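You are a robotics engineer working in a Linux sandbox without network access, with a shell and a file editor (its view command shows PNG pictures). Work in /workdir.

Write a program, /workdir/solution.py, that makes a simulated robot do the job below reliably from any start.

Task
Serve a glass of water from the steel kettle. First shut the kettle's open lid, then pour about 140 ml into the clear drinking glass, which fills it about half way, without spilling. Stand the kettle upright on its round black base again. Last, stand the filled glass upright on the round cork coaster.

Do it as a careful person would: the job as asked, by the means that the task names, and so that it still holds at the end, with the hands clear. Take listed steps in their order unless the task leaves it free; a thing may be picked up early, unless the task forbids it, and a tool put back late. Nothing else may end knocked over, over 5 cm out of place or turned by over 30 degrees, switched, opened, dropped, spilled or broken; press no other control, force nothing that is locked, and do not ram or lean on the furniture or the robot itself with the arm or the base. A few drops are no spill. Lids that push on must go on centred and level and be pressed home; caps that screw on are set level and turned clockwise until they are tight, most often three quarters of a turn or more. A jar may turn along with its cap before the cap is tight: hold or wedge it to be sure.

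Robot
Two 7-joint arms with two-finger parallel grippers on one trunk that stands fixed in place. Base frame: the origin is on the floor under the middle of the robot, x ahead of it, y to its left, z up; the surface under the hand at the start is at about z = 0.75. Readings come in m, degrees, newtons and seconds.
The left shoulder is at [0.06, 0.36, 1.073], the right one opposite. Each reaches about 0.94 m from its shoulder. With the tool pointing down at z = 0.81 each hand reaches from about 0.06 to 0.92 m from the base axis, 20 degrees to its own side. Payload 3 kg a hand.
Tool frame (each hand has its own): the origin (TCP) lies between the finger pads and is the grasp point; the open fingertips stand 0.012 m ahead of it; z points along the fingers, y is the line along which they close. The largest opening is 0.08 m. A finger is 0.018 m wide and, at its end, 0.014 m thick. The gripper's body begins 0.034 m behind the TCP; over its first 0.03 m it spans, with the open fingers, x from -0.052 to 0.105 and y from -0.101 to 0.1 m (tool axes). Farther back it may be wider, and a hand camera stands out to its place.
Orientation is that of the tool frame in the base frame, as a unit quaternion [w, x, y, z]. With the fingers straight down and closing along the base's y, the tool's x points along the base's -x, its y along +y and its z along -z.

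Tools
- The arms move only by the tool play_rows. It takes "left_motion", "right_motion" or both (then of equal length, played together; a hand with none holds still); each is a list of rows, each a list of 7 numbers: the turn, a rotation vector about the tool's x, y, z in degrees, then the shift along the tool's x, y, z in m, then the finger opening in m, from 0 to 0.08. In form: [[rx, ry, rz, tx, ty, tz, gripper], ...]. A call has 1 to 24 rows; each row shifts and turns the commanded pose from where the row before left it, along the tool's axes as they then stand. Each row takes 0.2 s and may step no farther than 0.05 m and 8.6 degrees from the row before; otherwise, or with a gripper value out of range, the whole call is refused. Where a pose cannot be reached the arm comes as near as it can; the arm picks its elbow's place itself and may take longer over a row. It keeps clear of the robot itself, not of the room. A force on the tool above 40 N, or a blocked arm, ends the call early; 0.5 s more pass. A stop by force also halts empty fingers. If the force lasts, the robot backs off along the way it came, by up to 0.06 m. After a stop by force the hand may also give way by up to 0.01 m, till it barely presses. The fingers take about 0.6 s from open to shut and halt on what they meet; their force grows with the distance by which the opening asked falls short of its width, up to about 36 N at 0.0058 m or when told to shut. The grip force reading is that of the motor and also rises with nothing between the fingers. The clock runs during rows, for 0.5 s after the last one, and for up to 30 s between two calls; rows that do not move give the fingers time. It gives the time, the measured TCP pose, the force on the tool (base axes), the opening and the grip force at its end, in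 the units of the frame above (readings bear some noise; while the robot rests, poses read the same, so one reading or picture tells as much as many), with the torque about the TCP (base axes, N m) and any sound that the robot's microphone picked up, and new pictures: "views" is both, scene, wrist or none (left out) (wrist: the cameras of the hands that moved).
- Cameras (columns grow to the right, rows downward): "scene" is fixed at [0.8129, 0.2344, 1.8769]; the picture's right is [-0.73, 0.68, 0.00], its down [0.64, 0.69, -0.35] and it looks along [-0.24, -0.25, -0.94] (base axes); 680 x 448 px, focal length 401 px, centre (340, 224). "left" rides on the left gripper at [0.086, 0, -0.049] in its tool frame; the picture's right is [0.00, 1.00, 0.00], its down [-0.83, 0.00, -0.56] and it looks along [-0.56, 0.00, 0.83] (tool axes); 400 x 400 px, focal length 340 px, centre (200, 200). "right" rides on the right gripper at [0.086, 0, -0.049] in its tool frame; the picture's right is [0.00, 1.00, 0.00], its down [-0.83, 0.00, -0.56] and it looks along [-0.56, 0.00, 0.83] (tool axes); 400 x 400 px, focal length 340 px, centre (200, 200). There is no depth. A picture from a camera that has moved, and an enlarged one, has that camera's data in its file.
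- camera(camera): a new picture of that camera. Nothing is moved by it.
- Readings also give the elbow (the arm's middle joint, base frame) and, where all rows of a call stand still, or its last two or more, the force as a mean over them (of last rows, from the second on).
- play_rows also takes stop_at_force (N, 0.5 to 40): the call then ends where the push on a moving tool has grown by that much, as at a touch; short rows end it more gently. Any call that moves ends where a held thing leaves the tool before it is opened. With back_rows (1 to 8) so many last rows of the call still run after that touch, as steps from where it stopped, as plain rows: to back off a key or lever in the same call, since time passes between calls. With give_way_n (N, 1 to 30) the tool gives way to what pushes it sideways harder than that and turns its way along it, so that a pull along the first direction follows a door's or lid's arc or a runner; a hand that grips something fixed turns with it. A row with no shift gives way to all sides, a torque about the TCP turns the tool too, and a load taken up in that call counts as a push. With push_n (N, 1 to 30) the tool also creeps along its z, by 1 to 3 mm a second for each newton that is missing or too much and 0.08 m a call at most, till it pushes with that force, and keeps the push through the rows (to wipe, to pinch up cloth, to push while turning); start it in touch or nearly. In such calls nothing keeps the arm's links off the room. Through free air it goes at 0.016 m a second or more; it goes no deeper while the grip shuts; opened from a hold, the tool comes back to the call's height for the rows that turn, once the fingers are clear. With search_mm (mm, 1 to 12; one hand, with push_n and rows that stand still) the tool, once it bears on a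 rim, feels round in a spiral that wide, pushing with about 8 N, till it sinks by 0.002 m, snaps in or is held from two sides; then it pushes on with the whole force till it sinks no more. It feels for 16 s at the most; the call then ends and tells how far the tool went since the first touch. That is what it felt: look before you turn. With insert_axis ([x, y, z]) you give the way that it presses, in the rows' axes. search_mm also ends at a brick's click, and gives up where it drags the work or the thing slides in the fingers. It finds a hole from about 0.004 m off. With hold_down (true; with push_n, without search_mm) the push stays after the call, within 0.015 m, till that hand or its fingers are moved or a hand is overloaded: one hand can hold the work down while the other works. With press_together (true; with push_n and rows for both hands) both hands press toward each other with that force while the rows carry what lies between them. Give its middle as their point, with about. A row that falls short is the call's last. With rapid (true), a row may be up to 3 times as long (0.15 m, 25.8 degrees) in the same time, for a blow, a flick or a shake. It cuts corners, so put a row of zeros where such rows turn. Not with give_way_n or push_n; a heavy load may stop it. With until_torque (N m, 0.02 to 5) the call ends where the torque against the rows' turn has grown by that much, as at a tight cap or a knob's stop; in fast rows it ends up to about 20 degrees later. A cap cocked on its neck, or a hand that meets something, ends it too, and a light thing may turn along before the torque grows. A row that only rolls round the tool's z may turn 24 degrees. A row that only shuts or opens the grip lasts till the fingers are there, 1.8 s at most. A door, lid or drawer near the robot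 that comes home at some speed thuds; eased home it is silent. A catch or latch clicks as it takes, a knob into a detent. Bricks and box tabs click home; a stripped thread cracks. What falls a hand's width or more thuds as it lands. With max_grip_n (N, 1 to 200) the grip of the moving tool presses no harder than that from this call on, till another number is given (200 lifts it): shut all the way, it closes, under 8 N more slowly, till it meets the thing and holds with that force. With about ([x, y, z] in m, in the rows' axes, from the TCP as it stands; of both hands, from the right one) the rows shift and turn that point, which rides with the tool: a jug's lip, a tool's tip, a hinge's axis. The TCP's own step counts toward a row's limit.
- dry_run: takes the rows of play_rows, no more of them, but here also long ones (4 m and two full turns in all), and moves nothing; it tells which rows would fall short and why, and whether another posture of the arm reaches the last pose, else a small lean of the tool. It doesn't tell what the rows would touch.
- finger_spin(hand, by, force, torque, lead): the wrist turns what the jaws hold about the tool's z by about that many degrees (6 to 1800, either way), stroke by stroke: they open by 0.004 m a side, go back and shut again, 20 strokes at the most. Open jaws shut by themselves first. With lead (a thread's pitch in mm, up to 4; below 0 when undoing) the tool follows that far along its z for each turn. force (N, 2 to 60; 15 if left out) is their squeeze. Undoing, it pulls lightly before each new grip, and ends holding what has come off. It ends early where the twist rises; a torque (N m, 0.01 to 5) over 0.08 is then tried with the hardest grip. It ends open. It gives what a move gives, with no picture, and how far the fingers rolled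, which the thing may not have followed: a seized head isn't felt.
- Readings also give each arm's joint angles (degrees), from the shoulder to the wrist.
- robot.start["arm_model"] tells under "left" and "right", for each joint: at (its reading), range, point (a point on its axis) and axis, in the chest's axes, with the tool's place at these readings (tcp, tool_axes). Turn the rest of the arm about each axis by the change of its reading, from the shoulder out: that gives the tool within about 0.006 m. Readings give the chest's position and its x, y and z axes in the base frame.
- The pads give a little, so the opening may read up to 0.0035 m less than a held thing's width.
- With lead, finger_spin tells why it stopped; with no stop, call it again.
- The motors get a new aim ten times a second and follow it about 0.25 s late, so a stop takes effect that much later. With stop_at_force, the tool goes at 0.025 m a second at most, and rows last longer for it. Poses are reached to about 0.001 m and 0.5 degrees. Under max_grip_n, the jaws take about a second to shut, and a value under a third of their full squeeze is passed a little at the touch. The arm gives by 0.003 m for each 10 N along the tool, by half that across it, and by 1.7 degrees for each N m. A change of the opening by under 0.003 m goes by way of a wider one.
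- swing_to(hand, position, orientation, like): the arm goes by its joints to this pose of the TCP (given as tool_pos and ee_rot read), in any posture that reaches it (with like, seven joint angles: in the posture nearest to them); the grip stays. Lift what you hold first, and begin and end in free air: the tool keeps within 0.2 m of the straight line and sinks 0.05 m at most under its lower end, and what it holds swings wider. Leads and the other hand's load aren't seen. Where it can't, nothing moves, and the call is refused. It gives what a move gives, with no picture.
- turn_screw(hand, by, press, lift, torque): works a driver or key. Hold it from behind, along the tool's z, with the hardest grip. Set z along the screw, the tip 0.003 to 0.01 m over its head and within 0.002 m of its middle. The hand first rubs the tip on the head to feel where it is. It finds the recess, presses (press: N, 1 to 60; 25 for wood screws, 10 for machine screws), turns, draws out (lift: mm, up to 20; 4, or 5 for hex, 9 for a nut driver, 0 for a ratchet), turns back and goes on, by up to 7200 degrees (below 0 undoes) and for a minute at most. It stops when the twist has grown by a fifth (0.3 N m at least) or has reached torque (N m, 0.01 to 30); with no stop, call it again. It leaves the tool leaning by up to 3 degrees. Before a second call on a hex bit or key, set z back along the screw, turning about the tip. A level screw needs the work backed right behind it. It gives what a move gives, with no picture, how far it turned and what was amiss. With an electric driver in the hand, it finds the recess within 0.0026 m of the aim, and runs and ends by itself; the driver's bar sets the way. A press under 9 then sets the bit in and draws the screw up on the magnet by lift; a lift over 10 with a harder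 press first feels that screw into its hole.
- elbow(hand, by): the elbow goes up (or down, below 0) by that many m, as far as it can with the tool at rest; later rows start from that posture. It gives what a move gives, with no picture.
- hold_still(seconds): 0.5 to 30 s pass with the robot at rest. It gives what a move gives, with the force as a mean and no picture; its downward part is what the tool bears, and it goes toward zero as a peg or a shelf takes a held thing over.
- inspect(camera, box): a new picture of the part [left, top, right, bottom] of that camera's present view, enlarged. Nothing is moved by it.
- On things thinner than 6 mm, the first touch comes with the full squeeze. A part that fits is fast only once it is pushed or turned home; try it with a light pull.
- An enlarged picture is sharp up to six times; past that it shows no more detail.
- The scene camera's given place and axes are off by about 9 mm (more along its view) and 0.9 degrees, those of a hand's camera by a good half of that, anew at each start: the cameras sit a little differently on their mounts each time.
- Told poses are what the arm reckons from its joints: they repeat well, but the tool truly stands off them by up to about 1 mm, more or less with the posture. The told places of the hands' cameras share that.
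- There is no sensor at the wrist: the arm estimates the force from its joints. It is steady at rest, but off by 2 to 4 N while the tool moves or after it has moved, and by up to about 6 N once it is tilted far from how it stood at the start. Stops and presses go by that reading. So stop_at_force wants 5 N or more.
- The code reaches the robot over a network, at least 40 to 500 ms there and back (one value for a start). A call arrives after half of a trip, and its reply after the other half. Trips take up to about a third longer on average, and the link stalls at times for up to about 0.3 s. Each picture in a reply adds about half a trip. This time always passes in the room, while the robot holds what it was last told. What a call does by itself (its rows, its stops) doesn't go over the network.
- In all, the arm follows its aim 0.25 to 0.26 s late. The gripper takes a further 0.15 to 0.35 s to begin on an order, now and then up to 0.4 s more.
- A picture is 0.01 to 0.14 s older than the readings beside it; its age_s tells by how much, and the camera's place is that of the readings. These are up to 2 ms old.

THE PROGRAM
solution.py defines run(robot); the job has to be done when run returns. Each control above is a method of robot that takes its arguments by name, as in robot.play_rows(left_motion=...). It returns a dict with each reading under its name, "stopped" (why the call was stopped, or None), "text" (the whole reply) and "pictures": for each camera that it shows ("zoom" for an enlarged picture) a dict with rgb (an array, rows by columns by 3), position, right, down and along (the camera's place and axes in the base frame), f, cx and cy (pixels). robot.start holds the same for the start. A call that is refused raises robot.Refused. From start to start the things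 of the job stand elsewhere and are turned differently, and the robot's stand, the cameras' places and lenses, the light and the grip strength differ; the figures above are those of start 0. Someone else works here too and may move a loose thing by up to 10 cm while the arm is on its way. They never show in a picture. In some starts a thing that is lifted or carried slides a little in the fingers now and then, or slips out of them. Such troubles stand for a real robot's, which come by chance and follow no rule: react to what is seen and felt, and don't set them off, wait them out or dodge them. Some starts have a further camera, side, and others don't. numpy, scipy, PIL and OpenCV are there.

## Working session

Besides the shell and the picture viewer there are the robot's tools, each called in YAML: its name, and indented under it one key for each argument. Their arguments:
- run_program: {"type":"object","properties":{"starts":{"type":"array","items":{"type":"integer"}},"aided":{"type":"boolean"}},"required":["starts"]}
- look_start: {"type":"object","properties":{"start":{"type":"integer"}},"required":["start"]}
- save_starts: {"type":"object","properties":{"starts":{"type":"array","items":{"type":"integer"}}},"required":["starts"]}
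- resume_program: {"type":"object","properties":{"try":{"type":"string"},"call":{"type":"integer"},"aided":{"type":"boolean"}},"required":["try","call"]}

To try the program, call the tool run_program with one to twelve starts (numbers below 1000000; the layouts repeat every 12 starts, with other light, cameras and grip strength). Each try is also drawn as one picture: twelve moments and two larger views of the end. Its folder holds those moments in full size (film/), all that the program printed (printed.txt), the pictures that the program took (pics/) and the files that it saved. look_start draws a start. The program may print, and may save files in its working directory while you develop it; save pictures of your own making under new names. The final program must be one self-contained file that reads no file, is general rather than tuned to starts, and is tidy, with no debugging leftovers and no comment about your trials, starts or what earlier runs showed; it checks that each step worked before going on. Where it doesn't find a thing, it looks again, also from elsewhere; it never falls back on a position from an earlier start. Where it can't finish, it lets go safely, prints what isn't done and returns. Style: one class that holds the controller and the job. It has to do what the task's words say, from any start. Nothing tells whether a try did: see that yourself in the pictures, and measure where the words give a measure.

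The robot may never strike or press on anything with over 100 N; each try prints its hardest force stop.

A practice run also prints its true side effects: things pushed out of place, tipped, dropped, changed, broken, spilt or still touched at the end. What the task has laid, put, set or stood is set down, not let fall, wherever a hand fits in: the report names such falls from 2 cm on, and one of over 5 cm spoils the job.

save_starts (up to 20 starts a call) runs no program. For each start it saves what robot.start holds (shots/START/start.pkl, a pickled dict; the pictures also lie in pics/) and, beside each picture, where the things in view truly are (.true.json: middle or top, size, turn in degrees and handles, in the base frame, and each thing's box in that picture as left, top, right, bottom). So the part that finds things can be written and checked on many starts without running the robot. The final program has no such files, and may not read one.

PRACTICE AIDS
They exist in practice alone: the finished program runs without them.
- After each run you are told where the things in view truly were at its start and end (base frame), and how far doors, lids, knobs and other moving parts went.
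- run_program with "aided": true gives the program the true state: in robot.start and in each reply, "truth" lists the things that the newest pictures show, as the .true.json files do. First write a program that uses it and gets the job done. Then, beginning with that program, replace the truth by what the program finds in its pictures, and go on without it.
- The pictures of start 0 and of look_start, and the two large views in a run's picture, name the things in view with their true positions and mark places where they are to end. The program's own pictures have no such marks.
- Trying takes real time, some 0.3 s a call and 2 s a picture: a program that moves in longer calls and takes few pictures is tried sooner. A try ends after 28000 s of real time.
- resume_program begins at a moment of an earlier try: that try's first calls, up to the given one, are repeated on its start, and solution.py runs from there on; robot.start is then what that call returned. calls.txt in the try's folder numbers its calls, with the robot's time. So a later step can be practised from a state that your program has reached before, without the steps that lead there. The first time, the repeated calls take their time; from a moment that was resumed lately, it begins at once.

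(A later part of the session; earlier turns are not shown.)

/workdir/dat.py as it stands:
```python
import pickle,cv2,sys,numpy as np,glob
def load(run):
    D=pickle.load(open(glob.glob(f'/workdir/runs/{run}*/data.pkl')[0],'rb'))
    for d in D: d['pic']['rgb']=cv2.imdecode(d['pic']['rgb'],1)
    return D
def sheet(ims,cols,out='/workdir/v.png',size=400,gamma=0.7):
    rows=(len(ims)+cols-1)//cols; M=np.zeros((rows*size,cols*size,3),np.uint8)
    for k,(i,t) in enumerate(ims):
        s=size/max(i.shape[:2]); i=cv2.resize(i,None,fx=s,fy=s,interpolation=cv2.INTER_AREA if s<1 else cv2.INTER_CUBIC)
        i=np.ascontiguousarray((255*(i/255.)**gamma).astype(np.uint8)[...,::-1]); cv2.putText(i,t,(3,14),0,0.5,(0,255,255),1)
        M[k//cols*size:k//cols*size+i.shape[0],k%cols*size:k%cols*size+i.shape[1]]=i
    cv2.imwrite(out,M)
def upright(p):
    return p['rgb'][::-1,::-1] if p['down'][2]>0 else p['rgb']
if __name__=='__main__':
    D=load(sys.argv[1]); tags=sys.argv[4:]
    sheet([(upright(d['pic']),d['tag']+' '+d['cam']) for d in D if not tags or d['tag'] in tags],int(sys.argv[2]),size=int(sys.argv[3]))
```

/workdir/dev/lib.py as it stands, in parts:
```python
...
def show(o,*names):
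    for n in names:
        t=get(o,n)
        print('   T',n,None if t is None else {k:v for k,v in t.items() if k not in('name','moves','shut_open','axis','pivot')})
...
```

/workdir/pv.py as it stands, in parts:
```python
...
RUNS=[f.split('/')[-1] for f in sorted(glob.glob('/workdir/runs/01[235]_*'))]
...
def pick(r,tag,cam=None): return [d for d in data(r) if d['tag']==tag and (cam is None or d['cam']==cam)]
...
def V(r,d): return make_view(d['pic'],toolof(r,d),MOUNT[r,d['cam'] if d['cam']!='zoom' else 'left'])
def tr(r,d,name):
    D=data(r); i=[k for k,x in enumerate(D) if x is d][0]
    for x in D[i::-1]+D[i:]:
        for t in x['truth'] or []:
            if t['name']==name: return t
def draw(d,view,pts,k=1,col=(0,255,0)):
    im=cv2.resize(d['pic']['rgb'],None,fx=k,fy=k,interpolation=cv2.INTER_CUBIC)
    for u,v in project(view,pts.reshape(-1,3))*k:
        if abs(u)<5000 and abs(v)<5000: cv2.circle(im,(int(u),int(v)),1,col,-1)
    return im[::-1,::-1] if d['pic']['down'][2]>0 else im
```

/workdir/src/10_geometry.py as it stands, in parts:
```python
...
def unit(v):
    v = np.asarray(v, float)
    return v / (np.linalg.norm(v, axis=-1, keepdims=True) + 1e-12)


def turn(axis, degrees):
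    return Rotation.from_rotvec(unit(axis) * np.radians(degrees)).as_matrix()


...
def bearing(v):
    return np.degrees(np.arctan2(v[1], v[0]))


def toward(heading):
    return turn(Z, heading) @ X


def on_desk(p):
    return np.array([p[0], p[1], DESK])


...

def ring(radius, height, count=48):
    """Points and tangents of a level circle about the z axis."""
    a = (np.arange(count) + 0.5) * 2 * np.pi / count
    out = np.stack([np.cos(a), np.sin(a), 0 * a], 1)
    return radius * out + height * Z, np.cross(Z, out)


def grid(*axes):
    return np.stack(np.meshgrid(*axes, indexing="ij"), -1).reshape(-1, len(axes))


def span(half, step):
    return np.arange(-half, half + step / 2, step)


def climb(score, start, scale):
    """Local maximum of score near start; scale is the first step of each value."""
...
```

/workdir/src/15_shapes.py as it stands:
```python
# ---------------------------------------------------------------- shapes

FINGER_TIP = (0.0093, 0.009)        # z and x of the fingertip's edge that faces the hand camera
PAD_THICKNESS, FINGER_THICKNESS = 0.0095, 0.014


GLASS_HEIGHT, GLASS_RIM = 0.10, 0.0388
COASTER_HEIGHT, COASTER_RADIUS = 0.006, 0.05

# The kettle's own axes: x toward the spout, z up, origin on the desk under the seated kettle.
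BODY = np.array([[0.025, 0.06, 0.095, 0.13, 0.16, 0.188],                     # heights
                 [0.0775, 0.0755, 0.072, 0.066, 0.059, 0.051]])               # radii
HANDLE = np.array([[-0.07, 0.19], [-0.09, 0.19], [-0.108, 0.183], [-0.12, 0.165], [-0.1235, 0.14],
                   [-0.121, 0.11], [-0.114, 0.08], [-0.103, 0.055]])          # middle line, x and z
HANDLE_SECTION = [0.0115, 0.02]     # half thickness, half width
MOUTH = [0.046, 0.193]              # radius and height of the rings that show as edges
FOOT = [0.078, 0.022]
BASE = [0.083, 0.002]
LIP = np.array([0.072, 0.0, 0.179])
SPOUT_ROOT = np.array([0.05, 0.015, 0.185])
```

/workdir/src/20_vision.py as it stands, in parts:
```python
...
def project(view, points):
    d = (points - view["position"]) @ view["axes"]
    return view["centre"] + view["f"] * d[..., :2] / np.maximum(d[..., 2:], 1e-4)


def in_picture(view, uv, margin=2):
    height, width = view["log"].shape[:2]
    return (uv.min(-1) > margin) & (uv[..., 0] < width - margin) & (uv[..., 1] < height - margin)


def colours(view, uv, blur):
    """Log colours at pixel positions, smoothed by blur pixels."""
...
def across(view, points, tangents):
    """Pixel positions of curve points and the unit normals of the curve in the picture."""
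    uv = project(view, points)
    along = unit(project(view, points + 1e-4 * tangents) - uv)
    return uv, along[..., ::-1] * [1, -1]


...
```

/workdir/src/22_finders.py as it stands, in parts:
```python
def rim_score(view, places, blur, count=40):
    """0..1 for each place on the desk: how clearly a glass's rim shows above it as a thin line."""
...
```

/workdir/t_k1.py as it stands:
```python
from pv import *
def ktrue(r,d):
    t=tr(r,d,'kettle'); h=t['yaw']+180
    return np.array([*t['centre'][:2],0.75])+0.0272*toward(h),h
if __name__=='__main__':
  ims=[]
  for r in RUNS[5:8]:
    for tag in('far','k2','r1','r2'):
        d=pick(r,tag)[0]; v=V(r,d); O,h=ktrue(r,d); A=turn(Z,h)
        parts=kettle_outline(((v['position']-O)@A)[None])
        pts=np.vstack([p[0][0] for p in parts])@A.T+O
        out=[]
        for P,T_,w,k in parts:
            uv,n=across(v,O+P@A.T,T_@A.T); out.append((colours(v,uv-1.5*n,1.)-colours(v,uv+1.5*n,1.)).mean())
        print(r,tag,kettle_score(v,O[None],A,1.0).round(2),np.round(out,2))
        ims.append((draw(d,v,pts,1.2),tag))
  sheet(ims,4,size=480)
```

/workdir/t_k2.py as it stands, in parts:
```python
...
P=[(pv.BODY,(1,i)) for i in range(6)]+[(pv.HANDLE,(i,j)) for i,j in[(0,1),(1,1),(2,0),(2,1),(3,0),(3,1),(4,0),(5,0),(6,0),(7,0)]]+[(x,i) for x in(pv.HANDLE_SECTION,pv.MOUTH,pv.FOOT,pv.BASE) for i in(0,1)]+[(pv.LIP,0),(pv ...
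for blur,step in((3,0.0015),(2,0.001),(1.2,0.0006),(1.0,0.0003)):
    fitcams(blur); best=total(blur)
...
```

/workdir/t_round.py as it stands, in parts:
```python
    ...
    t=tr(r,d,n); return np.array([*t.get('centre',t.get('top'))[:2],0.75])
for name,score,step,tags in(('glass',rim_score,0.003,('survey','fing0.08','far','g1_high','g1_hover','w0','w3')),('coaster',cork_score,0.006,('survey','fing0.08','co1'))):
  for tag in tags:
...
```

View /workdir/v.png

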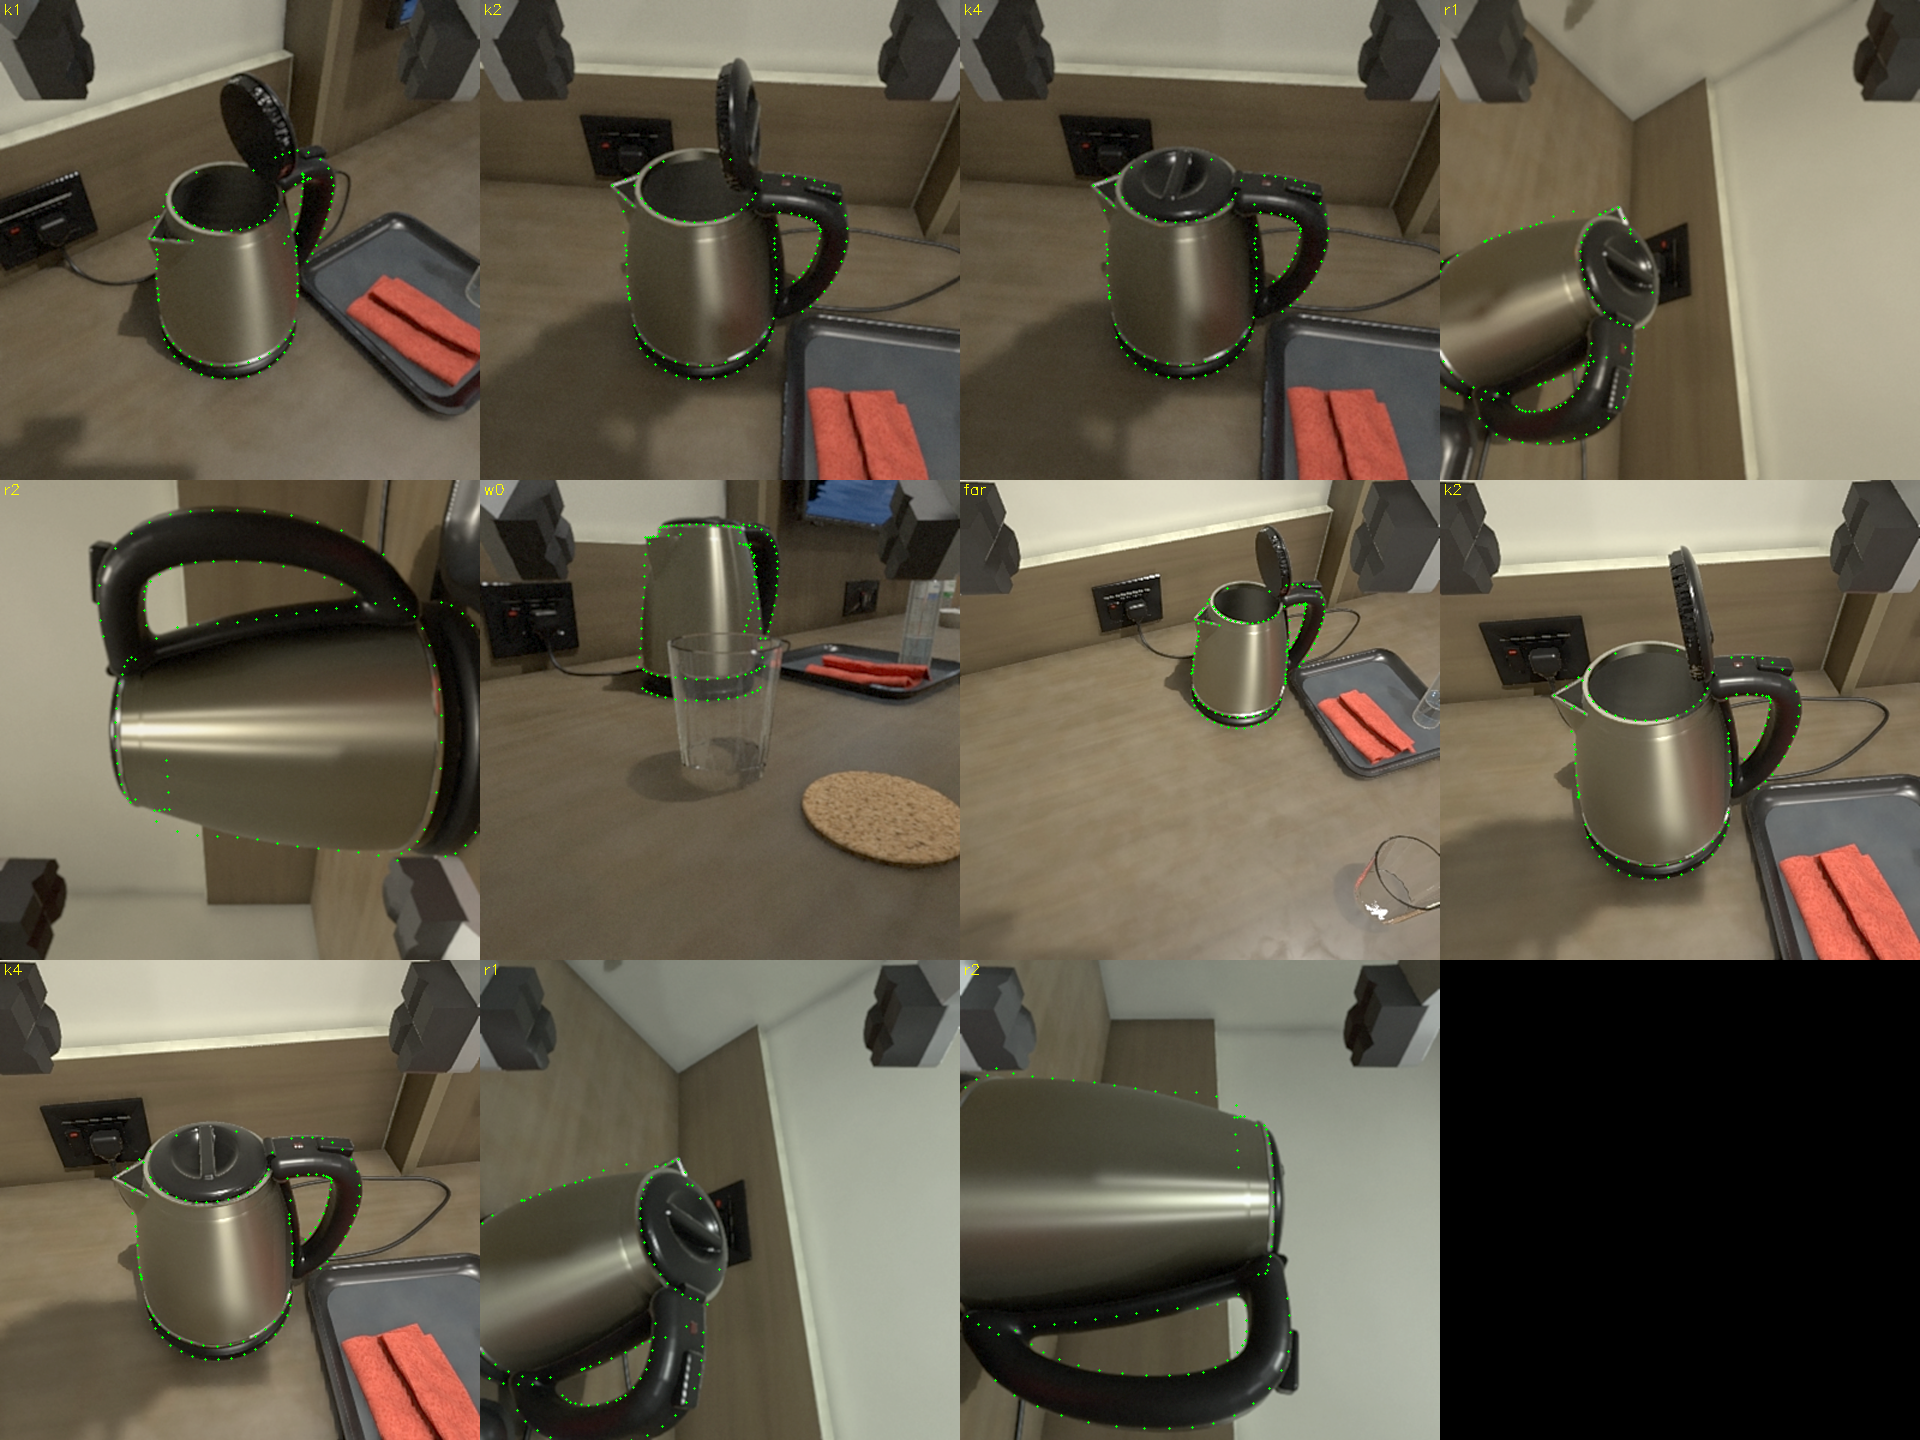

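```bash
cd /workdir && python - <<'EOF'
s=open('src/15_shapes.py').read()
s=s[:s.index('BODY =')]+'''BODY = np.array([[0.035, 0.085, 0.135, 0.185],                                # heights
                 [0.079, 0.075, 0.066, 0.052]])                               # radii
HANDLE = np.array([[-0.07, 0.1894], [-0.09, 0.1881], [-0.1053, 0.1801], [-0.117, 0.1619], [-0.1204, 0.14],
                   [-0.1195, 0.11], [-0.1133, 0.08], [-0.1015, 0.055]])       # middle line, x and z
HANDLE_SECTION = [0.0115, 0.0197]   # half thickness, half width
MOUTH = [0.049, 0.1924]             # radius and height of the rings that show as edges
FOOT = [0.08, 0.027]
BASE = [0.082, 0.0014]
LIP = np.array([0.0765, 0.0, 0.179])
SPOUT_ROOT = np.array([0.058, 0.018, 0.181])
'''
open('src/15_shapes.py','w').write(s)
EOF
cat > src/24_kettle.py <<'EOF'
def kettle_outline(eyes, seated):
    """Edges of the kettle as seen from eyes (n, 3), in its own axes: (kind, points, tangents, weights) a part."""
    eyes = eyes[:, None]
    facing, distance = np.arctan2(eyes[..., 1], eyes[..., 0]), np.hypot(eyes[..., 0], eyes[..., 1])

    def radial(angles):
        return np.stack([np.cos(angles), np.sin(angles), 0 * angles], -1)

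    heights = np.linspace(BODY[0, 0], BODY[0, -1], 14)
    radii, slopes = (CubicSpline(*BODY)(heights, order) for order in (0, 1))
    limb = np.arccos(np.clip((radii - slopes * (heights - eyes[..., 2])) / distance, -1, 1))
    line = CubicSpline(np.linspace(0, 1, len(HANDLE)), np.insert(HANDLE, 1, 0, axis=1))
    middle, along = line(np.linspace(0, 1, 22)), unit(line(np.linspace(0, 1, 22), 1))
    thick, wide = HANDLE_SECTION[0] * np.cross(along, Y), HANDLE_SECTION[1] * Y
    sideways = np.cross(along, middle - eyes)
    share = unit(np.stack([(sideways * thick).sum(-1), sideways @ wide], -1))
    parts = []
    for sign in (-1, 1):
        out = radial(facing + sign * limb)
        parts.append(("step", radii[:, None] * out + heights[:, None] * Z, slopes[:, None] * out + Z, out[..., 0] > -0.65))
        parts.append(("dark", middle + sign * (share[..., :1] * thick + share[..., 1:] * wide), -sign * along, 1))
        root = SPOUT_ROOT * [1, sign, 1]
        parts.append(("light", np.linspace(LIP, root, 5), root - LIP, (eyes[..., 0] > -0.15) & (eyes[..., 2] > 0.22)))
    out = radial(facing + np.linspace(-1.2, 1.2, 16))
    for (radius, height), sign in [(MOUTH, 1), (FOOT, -1)] + seated * [(BASE, 1)]:
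        parts.append(("dark", radius * out + height * Z, sign * np.cross(Z, out), out[..., 0] > -0.85))
    return parts


def kettle_score(view, places, axes, blur, seated=True):
    """0..1 for each place (n, 3) of a kettle with these axes: how well its edges show."""
    total = count = 0
    for kind, points, tangents, weights in kettle_outline((view["position"] - places) @ axes, seated):
        uv, normal = across(view, places[:, None] + points @ axes.T, tangents @ axes.T)
        one, other = (colours(view, uv + k * (0.5 + blur) * normal, blur) for k in (1, -1))
        if kind == "step":
            step = np.sqrt(((one - other) ** 2).mean(-1))
        elif kind == "dark":
            step = np.maximum(0, (other - one).mean(-1))
        else:
            step = np.maximum(0, (2 * colours(view, uv, blur) - one - other).mean(-1))
        total = total + (weights * step / (step + 0.3) * in_picture(view, uv)).sum(-1)
        count = count + (weights + 0 * step).sum(-1)
    return total / count


def find_kettle(view, near, half, headings):
    """Place on the desk and heading of the standing kettle that fit a picture best, and how well."""
    step = 0.006 if max(half) > 0.05 else 0.003
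    places = on_desk(near) + grid(span(half[0], step), span(half[1], step), [0.0])
    places = places[in_picture(view, project(view, places + 0.1 * Z))]
    if not len(places):
        return on_desk(near), headings[0], 0.0
    blur = round(0.45 * step * view["f"] / np.linalg.norm(view["position"] - on_desk(near)), 1)
    rough = kettle_score(view, places, turn(Z, np.mean(headings)), blur)
    found = []
    for _ in range(3):
        place = places[np.argmax(rough)]
        rough[np.linalg.norm(places - place, axis=1) < 0.02] = 0
        heading = max(headings, key=lambda h: kettle_score(view, place[None], turn(Z, h), blur)[0])
        found.append(refine_kettle([view], place, heading, (blur, 1.0)))
    return max(found, key=lambda f: f[2])


def refine_kettle(views, place, heading, blurs=(2.5, 1.0)):
    values = [place[0], place[1], heading]
    for blur in blurs:
        values, quality = climb(
            lambda v: np.mean([kettle_score(view, on_desk(v)[None], turn(Z, v[2]), blur)[0] for view in views]),
            values, [0.002, 0.002, 2.0])
    return on_desk(values), values[2], quality


EOF
sed -i 's/^P=.*/P=[(pv.BODY,(1,i)) for i in range(4)]+[(x,i) for x in(pv.MOUTH,pv.FOOT,pv.BASE) for i in(0,1)]+[(pv.LIP,0),(pv.LIP,2)]+[(pv.SPOUT_ROOT,i) for i in(1,2)]/; s/((3,0.0015),(2,0.001),(1.2,0.0006),(1.0,0.0003))/((2.5,0.001),(1.2,0.0005),(1.0,0.0002))/; s/pts=np.vstack(.*/pts=np.vstack([p[1].reshape(-1,3) for p in kettle_outline(((v["position"]-it["O"])@Rk)[None],True)])@Rk.T+it["O"]/' t_k2.py && time python t_k2.py
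```

```text
2.5 0.54036564
1.2 0.5514944
1.0 0.550259
BODY [[0.035, 0.085, 0.135, 0.185], [0.0774, 0.0765, 0.0673, 0.0505]]
HANDLE [[-0.07, 0.1894], [-0.09, 0.1881], [-0.1053, 0.1801], [-0.117, 0.1619], [-0.1204, 0.14], [-0.1195, 0.11], [-0.1133, 0.08], [-0.1015, 0.055]]
HANDLE_SECTION [0.0115, 0.0197]
MOUTH [0.0489, 0.1926]
FOOT [0.08, 0.027]
BASE [0.0823, 0.0022]
LIP [0.0777, 0.0, 0.1791]
SPOUT_ROOT [0.058, 0.0173, 0.18]
mean [ 0.0571 -0.0259  0.0726] [-0.2517  0.1691  0.1284] -0.1335553904924657 sd [0.2276 0.3462 0.2308] [0.4718 0.3753 0.3646]
left [0.0737 0.0478 0.0355] [-0.2882  0.1199 -0.076 ] -0.08914075764754538
right [ 0.0391 -0.1063  0.1131] [-0.2118  0.2228  0.3515] -0.18200771723237877
real	1m11.486s
user	1m10.850s
sys	0m0.695s
```

```bash
cd /workdir && sed -i 's/\[0.079, 0.075, 0.066, 0.052\]/[0.0785, 0.076, 0.067, 0.051]/; s/^MOUTH = \[0.049, 0.1924\]/MOUTH = [0.049, 0.1925]/; s/^BASE = .*/BASE = [0.0823, 0.002]/; s/^LIP = .*/LIP = np.array([0.0775, 0.0, 0.179])/; s/^SPOUT_ROOT = .*/SPOUT_ROOT = np.array([0.058, 0.0173, 0.18])/' src/15_shapes.py && cat src/15_shapes.py && cat > t_k3.py <<'EOF'
from pv import *
from t_k1 import ktrue
for tag,cam,wide in(('far','left',1),('start','left',1),('start','right',1),('fing0.08','left',1),('fing0.08','right',1),('k2','left',0),('k4','left',0),('r1','right',0),('r2','right',0),('w0','left',0)):
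    E=[]
    for r in RUNS:
        for d in pick(r,tag,cam):
            v=V(r,d); O,h=ktrue(r,d); t0=time.time()
            if wide: p,hh,q=find_kettle(v,[0.7,0.0],(0.3,0.45),np.arange(0,360,15))
            else: p,hh,q=find_kettle(v,O+[0.008,-0.011,0],(0.03,0.03),h+4+span(20,5))
            E.append([*((p-O)*1000)[:2],hh-h,q,time.time()-t0])
    E=np.array(E); print(tag,cam,[tuple(int(round(x)) for x in e[:3]) for e in E],'\n  q',E[:,3].round(2),'t %.1f'%E[:,4].mean())
E=[]
for r in RUNS:
    ds=[pick(r,t)[0] for t in('r1','r2')]; O,h=ktrue(r,ds[1])
    p,hh,q=refine_kettle([V(r,d) for d in ds],O+[0.003,-0.003,0],h+2); E.append([*((p-O)*1000)[:2],hh-h,q,*(p-0.093*toward(hh)-O+0.093*toward(h))[:2]*1000])
print(np.round(E,1))
EOF
python t_k3.py
```

```text
# ---------------------------------------------------------------- shapes

FINGER_TIP = (0.0093, 0.009)        # z and x of the fingertip's edge that faces the hand camera
PAD_THICKNESS, FINGER_THICKNESS = 0.0095, 0.014


GLASS_HEIGHT, GLASS_RIM = 0.10, 0.0388
COASTER_HEIGHT, COASTER_RADIUS = 0.006, 0.05

# The kettle's own axes: x toward the spout, z up, origin on the desk under the seated kettle.
BODY = np.array([[0.035, 0.085, 0.135, 0.185],                                # heights
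                 [0.0785, 0.076, 0.067, 0.051]])                               # radii
HANDLE = np.array([[-0.07, 0.1894], [-0.09, 0.1881], [-0.1053, 0.1801], [-0.117, 0.1619], [-0.1204, 0.14],
                   [-0.1195, 0.11], [-0.1133, 0.08], [-0.1015, 0.055]])       # middle line, x and z
HANDLE_SECTION = [0.0115, 0.0197]   # half thickness, half width
MOUTH = [0.049, 0.1925]             # radius and height of the rings that show as edges
FOOT = [0.08, 0.027]
BASE = [0.0823, 0.002]
LIP = np.array([0.0775, 0.0, 0.179])
SPOUT_ROOT = np.array([0.058, 0.0173, 0.18])
far left [(2, -3, 0), (-3, 1, 0), (9, -4, -1), (7, 6, 0), (5, 3, 0), (-1, 6, 0), (-5, 6, 0), (1, -2, 0)] 
  q [0.63 0.65 0.63 0.66 0.67 0.61 0.63 0.61] t 1.3
start left [(0, 0, 213), (-5, 2, 0), (144, 38, 214), (9, 166, 107), (2, -2, -70), (-5, -1, -88), (7, -2, 227), (4, 7, -57), (5, 3, 0), (-2, 5, -86), (7, 149, 118), (0, -2, -90)] 
  q [0.26 0.4  0.21 0.22 0.35 0.45 0.29 0.47 0.51 0.47 0.18 0.46] t 1.1
start right [(4, 5, 0), (2, -5, -1), (-1, 0, 0), (-2, 2, 0), (-148, -222, 244), (-1, 1, 0), (1, -2, 0), (-5, 5, 1), (4, 2, 1), (-165, -217, 135), (5, 6, 1), (2, 0, 0)] 
  q [0.67 0.68 0.49 0.64 0.32 0.55 0.48 0.53 0.62 0.27 0.63 0.64] t 1.2
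fing0.08 left [(3, -3, -59), (-3, 1, -43), (12, -2, 201), (3, 12, -90), (1, 5, -88), (-2, 8, -57), (-5, 7, -63), (5, -2, -73)] 
  q [0.41 0.29 0.32 0.28 0.33 0.42 0.39 0.4 ] t 1.1
fing0.08 right [(7, 0, 0), (0, 3, -3), (-2, -5, -45), (-6, 6, -43), (6, 4, -1), (5, 0, 0), (9, 5, 0), (3, 2, 0)] 
  q [0.54 0.47 0.49 0.46 0.44 0.64 0.62 0.61] t 1.2
k2 left [(1, 1, -1), (-1, -3, 0), (1, -3, 0), (-1, -2, 0), (1, 0, 0), (-1, 0, 0), (6, 1, 0), (1, 4, 0), (1, 2, 0), (-1, 4, 0), (-3, 2, 0), (0, -2, 0)] 
  q [0.5  0.65 0.64 0.64 0.62 0.64 0.61 0.61 0.62 0.61 0.64 0.63] t 0.7
k4 left [(0, 1, -1), (-4, -1, 0), (1, -3, -1), (-2, -2, 0), (1, -1, 0), (0, 0, 0), (5, 1, 0), (1, 4, 0), (2, 2, 0), (-2, 4, 0), (-3, 2, 0), (-1, -1, 0)] 
  q [0.55 0.65 0.65 0.65 0.63 0.64 0.62 0.63 0.63 0.63 0.65 0.63] t 0.6
r1 right [(-2, 0, 0), (3, -3, -1), (0, -3, 0), (-1, -4, -1), (-1, 0, 0), (-1, -1, 0), (1, 1, -2), (0, -3, 0), (-1, -1, 0), (1, 3, 0), (-3, 2, 0), (0, -2, 0)] 
  q [0.42 0.41 0.45 0.44 0.47 0.38 0.36 0.39 0.45 0.43 0.39 0.4 ] t 0.7
r2 right [(-1, 1, 0), (3, -2, 2), (0, -2, 0), (1, -2, -1), (0, 1, 1), (1, -1, -1), (-3, -1, -3), (0, -2, -1), (-1, 0, 0), (-3, 0, -2), (3, 3, 1), (0, -3, -1)] 
  q [0.5  0.43 0.53 0.53 0.49 0.38 0.38 0.46 0.48 0.4  0.41 0.42] t 0.8
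w0 left [(6, -3, -3), (-2, 3, 1), (-12, 1, 3), (-4, 0, 1)] 
  q [0.43 0.47 0.45 0.48] t 0.9
[[-1.6  0.5 -0.2  0.5 -1.9  0.5]
 [ 2.7 -2.9 -0.6  0.4  1.8 -2.9]
 [ 0.2 -2.5 -0.2  0.5 -0.2 -2.5]
 [-0.5 -2.7 -1.   0.5 -2.1 -2.6]
 [-1.3 -0.1 -0.1  0.5 -1.4 -0.1]
 [-0.7 -0.7 -0.4  0.4 -1.4 -0.7]
 [ 1.4  1.  -0.4  0.3  0.8  1. ]
 [-0.2 -2.4 -0.4  0.4 -0.8 -2.4]
 [-0.9 -0.3  0.   0.5 -0.9 -0.3]
 [-0.   2.1  0.4  0.4  0.6  2.1]
 [-2.4  2.1 -0.3  0.4 -2.9  2.2]
 [ 0.1 -2.5 -0.1  0.4  0.  -2.5]]
```

```bash
cd /workdir
python -c "
from pv import *
ims=[]
for r in RUNS[:4]:
    for t in ('g1_mid','g1_low','g1_lift','g2_hover','g2_low','c2','put2'):
        for d in pick(r,t)[-1:]: ims.append((dat.upright(d['pic']),r[4:]+' '+t))
sheet(ims,7,size=280)
"
```

```text
(no output)
```

View /workdir/v.png

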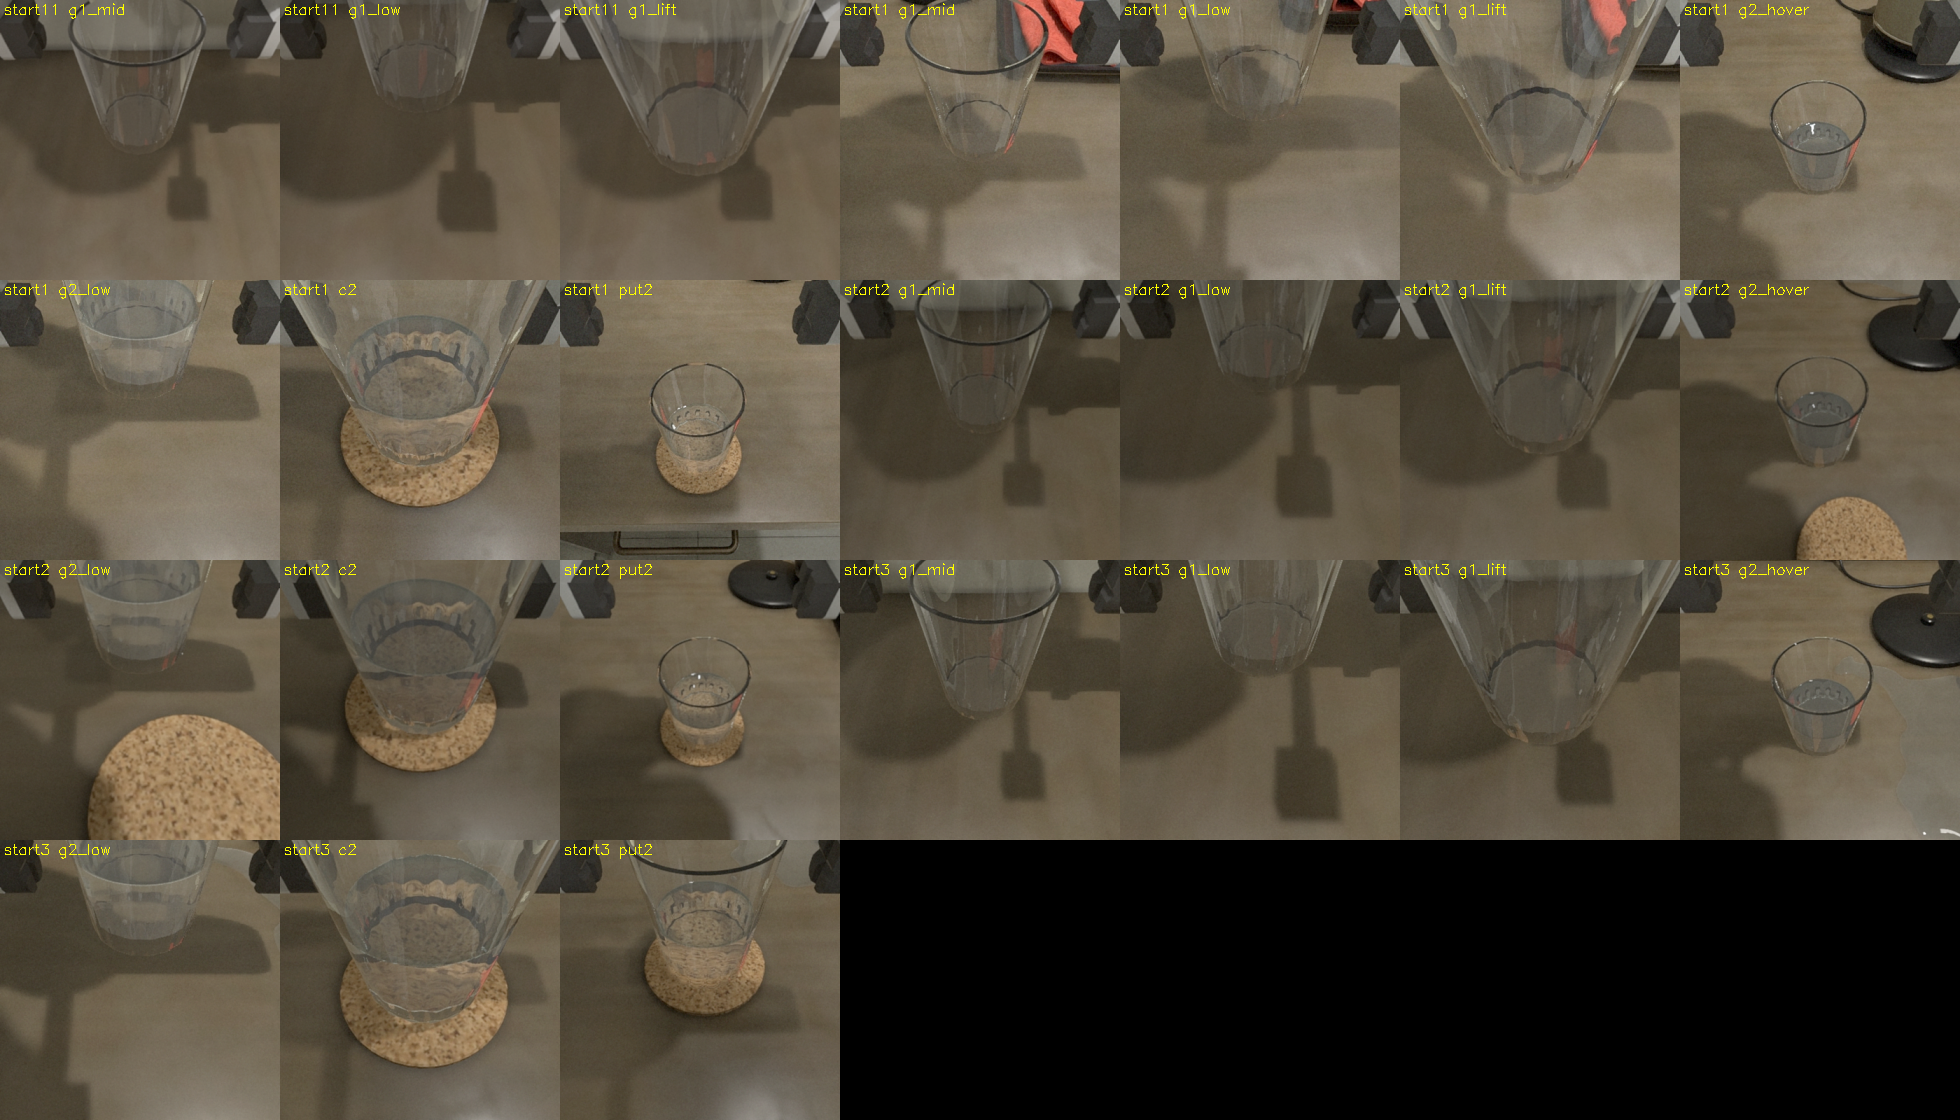

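```bash
cd /workdir && python - <<'EOF'
s=open('src/10_geometry.py').read()
s=s.replace('''def ring(radius, height, count=48):
    """Points and tangents of a level circle about the z axis."""
    a = (np.arange(count) + 0.5) * 2 * np.pi / count
    out = np.stack([np.cos(a), np.sin(a), 0 * a], 1)
    return radius * out + height * Z, np.cross(Z, out)
''','''def radial(angles):
    return np.stack([np.cos(angles), np.sin(angles), 0 * angles], -1)


def ring(radius, height, count):
    """Points and tangents of a level circle about the z axis."""
    out = radial((np.arange(count) + 0.5) * 2 * np.pi / count)
    return radius * out + height * Z, np.cross(Z, out)


def silhouette(eyes, heights, radii, slopes, side):
    """Points and tangents of one side of a body turned about the z axis, as seen from eyes (n, 1, 3)."""
    cosine = (radii - slopes * (heights - eyes[..., 2])) / np.hypot(eyes[..., 0], eyes[..., 1])
    out = radial(np.arctan2(eyes[..., 1], eyes[..., 0]) + side * np.arccos(np.clip(cosine, -1, 1)))
    return radii[:, None] * out + heights[:, None] * Z, slopes[:, None] * out + Z
''')
open('src/10_geometry.py','w').write(s)
s=open('src/24_kettle.py').read()
a=s.index('    facing, distance'); b=s.index('    line = CubicSpline')
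s=s[:a]+'''    heights = np.linspace(BODY[0, 0], BODY[0, -1], 14)
    radii, slopes = (CubicSpline(*BODY)(heights, order) for order in (0, 1))
'''+s[b:]
s=s.replace('''        out = radial(facing + sign * limb)
        parts.append(("step", radii[:, None] * out + heights[:, None] * Z, slopes[:, None] * out + Z, out[..., 0] > -0.65))
''','''        points, tangents = silhouette(eyes, heights, radii, slopes, sign)
        parts.append(("step", points, tangents, points[..., 0] > -0.65 * radii))
''').replace("radial(facing + np.linspace","radial(np.arctan2(eyes[..., 1], eyes[..., 0]) + np.linspace")
open('src/24_kettle.py','w').write(s)
s=open('src/15_shapes.py').read()
s=s.replace("\n\nGLASS_HEIGHT, GLASS_RIM = 0.10, 0.0388\n","GLASS_HEIGHT, GLASS_RIM = 0.10, 0.0388\nGLASS_FOOT, GLASS_TAPER = 0.0325, 0.075\nGLASS_FLOOR, GLASS_WALL = 0.012, 0.003\n")
s+="HINGE, LID_LENGTH = np.array([-0.049, 0.0, 0.199]), 0.1\n"
open('src/15_shapes.py','w').write(s)
EOF
cat > src/23_glass.py <<'EOF'
def wall_score(view, places, blur):
    """0..1 for each place: how clearly the two sides of a glass standing there show, lighter inside."""
    heights = np.linspace(0.012, GLASS_HEIGHT - 0.004, 20)
    total = count = 0
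    for side in (-1, 1):
        points, tangents = silhouette((view["position"] - places)[:, None], heights,
                                      GLASS_FOOT + GLASS_TAPER * heights, np.full(20, GLASS_TAPER), side)
        uv, normal = across(view, places[:, None] + points, tangents)
        inner, outer = (colours(view, uv + k * side * (0.5 + blur) * normal, blur).mean(-1) for k in (1, -1))
        step, seen = np.maximum(0, inner - outer), in_picture(view, uv)
        total, count = total + (step / (step + 0.08) * seen).sum(-1), count + seen.sum(-1)
    return total / np.maximum(count, 16)


def water_volume(level):
    """Millilitres in the glass at a level above the desk."""
    low, high = GLASS_FOOT - GLASS_WALL + GLASS_TAPER * np.array([GLASS_FLOOR, level])
    return 1e6 * np.pi / 3 * (level - GLASS_FLOOR) * (low ** 2 + low * high + high ** 2)


def water_profile(view, before, glass):
    levels = np.arange(GLASS_FLOOR, GLASS_HEIGHT - 0.012, 0.00025)
    out = radial(np.radians(bearing(glass - view["position"]) + np.linspace(-60, 60, 25)))
    radii = GLASS_FOOT - GLASS_WALL + GLASS_TAPER * levels
    points = glass + radii[:, None, None] * out + levels[:, None, None] * Z

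    def gain(shift):
        uv = project(view, points + shift * Z)
        return (colours(view, uv, 1.2) - colours(before, uv, 1.2))[..., 1:].mean(-1)

    step = gain(-0.001) - gain(0.001)
    return levels, np.median(step, axis=1), np.median(gain(-0.003),axis=1)


EOF
cat > t_g1.py <<'EOF'
from pv import *
def T(r,d,n='glass'):
    t=tr(r,d,n); return np.array([*t['centre'][:2],t['centre'][2]-0.05])
both=lambda v,p,b,c=40: 0.5*(wall_score(v,p,b)+rim_score(v,p,b,c))
if __name__=='__main__':
 for tag,sc in(('g1_mid',both),('g1_low',lambda v,p,b,c=0:wall_score(v,p,b)),('g2_low',lambda v,p,b,c=0:wall_score(v,p,b)),('w0',both),('w3',both),('w3_z',both),('p69_z',both),('p80_z',both)):
    out=[]
    for r in RUNS[:4]:
        for d in pick(r,tag)[-1:]:
            v=V(r,d); g=T(r,d)
            P=g+grid(span(0.05,0.002),span(0.05,0.002),[0.]); s=sc(v,P,1.5,20); p=P[np.argmax(s)]
            far=s[np.linalg.norm(P-p,axis=1)>0.015].max()
            p,q=climb(lambda x:sc(v,on_desk(x)[None],1.0)[0],p[:2],[0.001,0.001])
            out.append('(%.0f,%.0f) q%.2f at%.2f far%.2f'%(*((p-g[:2])*1000),q,sc(v,g[None],1.5)[0],far))
    print(tag,out)
EOF
python t_g1.py
```

```text
g1_mid ['(-0,-2) q0.74 at0.52 far0.27', '(1,0) q0.45 at0.42 far0.23', '(1,0) q0.66 at0.45 far0.29', '(1,-1) q0.67 at0.45 far0.29']
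g1_low ['(-1,-2) q0.87 at0.66 far0.56', '(38,-13) q0.61 at0.36 far0.54', '(1,-0) q0.86 at0.79 far0.59', '(1,-1) q0.85 at0.50 far0.65']
g2_low ['(4,-0) q0.57 at0.42 far0.56', '(5,0) q0.56 at0.41 far0.44', '(6,2) q0.54 at0.44 far0.44']
w0 ['(4,-1) q0.58 at0.45 far0.35', '(-1,2) q0.52 at0.45 far0.33', '(1,-4) q0.58 at0.48 far0.33', '(-2,1) q0.54 at0.51 far0.35']
w3 ['(6,-4) q0.56 at0.42 far0.38', '(0,-0) q0.50 at0.45 far0.44', '(1,-4) q0.56 at0.46 far0.39', '(-2,1) q0.51 at0.47 far0.35']
w3_z ['(8,-5) q0.61 at0.47 far0.44', '(0,0) q0.55 at0.52 far0.41', '(-0,-3) q0.65 at0.33 far0.42', '(-1,1) q0.60 at0.52 far0.47']
p69_z ['(2,-2) q0.61 at0.52 far0.38', '(-1,0) q0.58 at0.55 far0.43', '(0,-4) q0.65 at0.31 far0.38', '(-1,1) q0.69 at0.59 far0.46']
p80_z ['(2,-2) q0.63 at0.52 far0.38', '(-1,1) q0.64 at0.58 far0.40', '(0,-4) q0.64 at0.26 far0.37', '(-2,1) q0.68 at0.60 far0.41']
```

```bash
cd /workdir && cat > t_w1.py <<'EOF'
from pv import *
from t_g1 import T,both
def aimed(v,g):
    "turn the view so the glass is where it's known to be"
    def turned(a): return dict(v,axes=v['axes']@Rotation.from_rotvec([a[0],a[1],0]).as_matrix())
    tr_=grid(span(0.024,0.003),span(0.024,0.003)); a=max(tr_,key=lambda a:both(turned(a),g[None],1.8)[0])
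    a,q=climb(lambda a:both(turned(a),g[None],1.0)[0],a,[0.001,0.001]); return turned(a)['axes'],a,q
ims=[]
for r in RUNS[:4]:
    d0=pick(r,'p67_z')[0]; g=T(r,d0); v0=V(r,d0); t0=time.time(); ax,a,q=aimed(v0,g); print(r,np.degrees(a),q,time.time()-t0); v0['axes']=ax
    for t in('p60_z','p69_z','p71_z','p73_z','p75_z','p77_z','p78.5_z','p80_z','p_end_z'):
        d=pick(r,t)[0]; v=V(r,d); v['axes']=ax
        L,s,fill=water_profile(v,v0,g); i=np.argmax(s); s2=s[abs(L-L[i])>0.004].max()
        print('  ',t,'level %.4f ml %.0f step %.3f second %.3f fill %.3f  glassq %.2f'%(L[i],water_volume(L[i]),s[i],s2,fill[i],both(v,g[None],1.5)[0]))
        if t in('p73_z','p75_z','p78.5_z','p_end_z'): ims.append((draw(d,v,np.vstack([g+ring(GLASS_FOOT-GLASS_WALL+GLASS_TAPER*L[i],L[i],24)[0],g+ring(GLASS_RIM,0.1,24)[0]])),t))
sheet(ims,4,size=400)
EOF
python t_w1.py
```

```text
012_start11 [ 0.1979 -0.0346] 0.6584778487682342 0.13353300094604492
   p60_z level 0.0870 ml 261 step 0.015 second 0.014 fill -0.022  glassq 0.62
   p69_z level 0.0168 ml 14 step 0.010 second 0.010 fill -0.064  glassq 0.62
   p71_z level 0.0420 ml 94 step 0.011 second 0.009 fill -0.020  glassq 0.63
   p73_z level 0.0563 ml 143 step 0.012 second 0.010 fill -0.080  glassq 0.62
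   p75_z level 0.0205 ml 25 step 0.097 second 0.070 fill 0.198  glassq 0.62
   p77_z level 0.0288 ml 51 step 0.119 second 0.057 fill 0.101  glassq 0.63
   p78.5_z level 0.0400 ml 87 step 0.128 second 0.080 fill 0.171  glassq 0.63
   p80_z level 0.0493 ml 118 step 0.105 second 0.058 fill 0.153  glassq 0.63
   p_end_z level 0.0500 ml 121 step 0.123 second 0.057 fill 0.118  glassq 0.62
013_start1 [-0.0402  0.0503] 0.5793934643268586 0.11866998672485352
   p60_z level 0.0750 ml 213 step 0.021 second 0.021 fill -0.037  glassq 0.54
   p69_z level 0.0590 ml 153 step 0.017 second 0.015 fill -0.009  glassq 0.56
   p71_z level 0.0868 ml 260 step 0.022 second 0.018 fill -0.086  glassq 0.57
   p73_z level 0.0568 ml 145 step 0.031 second 0.021 fill 0.020  glassq 0.57
   p75_z level 0.0198 ml 23 step 0.141 second 0.125 fill 0.198  glassq 0.59
   p77_z level 0.0283 ml 49 step 0.144 second 0.138 fill 0.242  glassq 0.58
   p78.5_z level 0.0398 ml 86 step 0.117 second 0.100 fill 0.099  glassq 0.58
   p80_z level 0.0478 ml 113 step 0.100 second 0.088 fill 0.160  glassq 0.60
   p_end_z level 0.0455 ml 106 step 0.140 second 0.094 fill 0.240  glassq 0.55
013_start2 [0.1547 0.4158] 0.6859117031097413 0.12555742263793945
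   p60_z level 0.0553 ml 139 step 0.037 second 0.018 fill 0.044  glassq 0.63
   p69_z level 0.0533 ml 132 step 0.015 second 0.014 fill -0.017  glassq 0.65
   p71_z level 0.0133 ml 4 step 0.020 second 0.014 fill 0.042  glassq 0.66
   p73_z level 0.0123 ml 1 step 0.183 second 0.014 fill 0.261  glassq 0.66
   p75_z level 0.0250 ml 39 step 0.112 second 0.063 fill 0.239  glassq 0.65
   p77_z level 0.0338 ml 67 step 0.183 second 0.060 fill 0.278  glassq 0.64
   p78.5_z level 0.0438 ml 100 step 0.144 second 0.095 fill 0.292  glassq 0.65
   p80_z level 0.0560 ml 142 step 0.282 second 0.085 fill 0.380  glassq 0.65
   p_end_z level 0.0558 ml 141 step 0.263 second 0.046 fill 0.536  glassq 0.63
013_start3 [-0.1282  0.1536] 0.6788246989250183 0.12565946578979492
   p60_z level 0.0710 ml 197 step 0.017 second 0.017 fill 0.095  glassq 0.64
   p69_z level 0.0668 ml 181 step 0.020 second 0.014 fill -0.078  glassq 0.67
   p71_z level 0.0185 ml 19 step 0.013 second 0.013 fill 0.046  glassq 0.66
   p73_z level 0.0120 ml 0 step 0.184 second 0.018 fill 0.240  glassq 0.66
   p75_z level 0.0148 ml 8 step 0.108 second 0.098 fill 0.441  glassq 0.66
   p77_z level 0.0133 ml 4 step 0.093 second 0.080 fill 0.304  glassq 0.65
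   p78.5_z level 0.0423 ml 95 step 0.165 second 0.082 fill 0.144  glassq 0.67
   p80_z level 0.0508 ml 124 step 0.361 second 0.104 fill 0.395  glassq 0.66
   p_end_z level 0.0503 ml 122 step 0.286 second 0.091 fill 0.443  glassq 0.66
```

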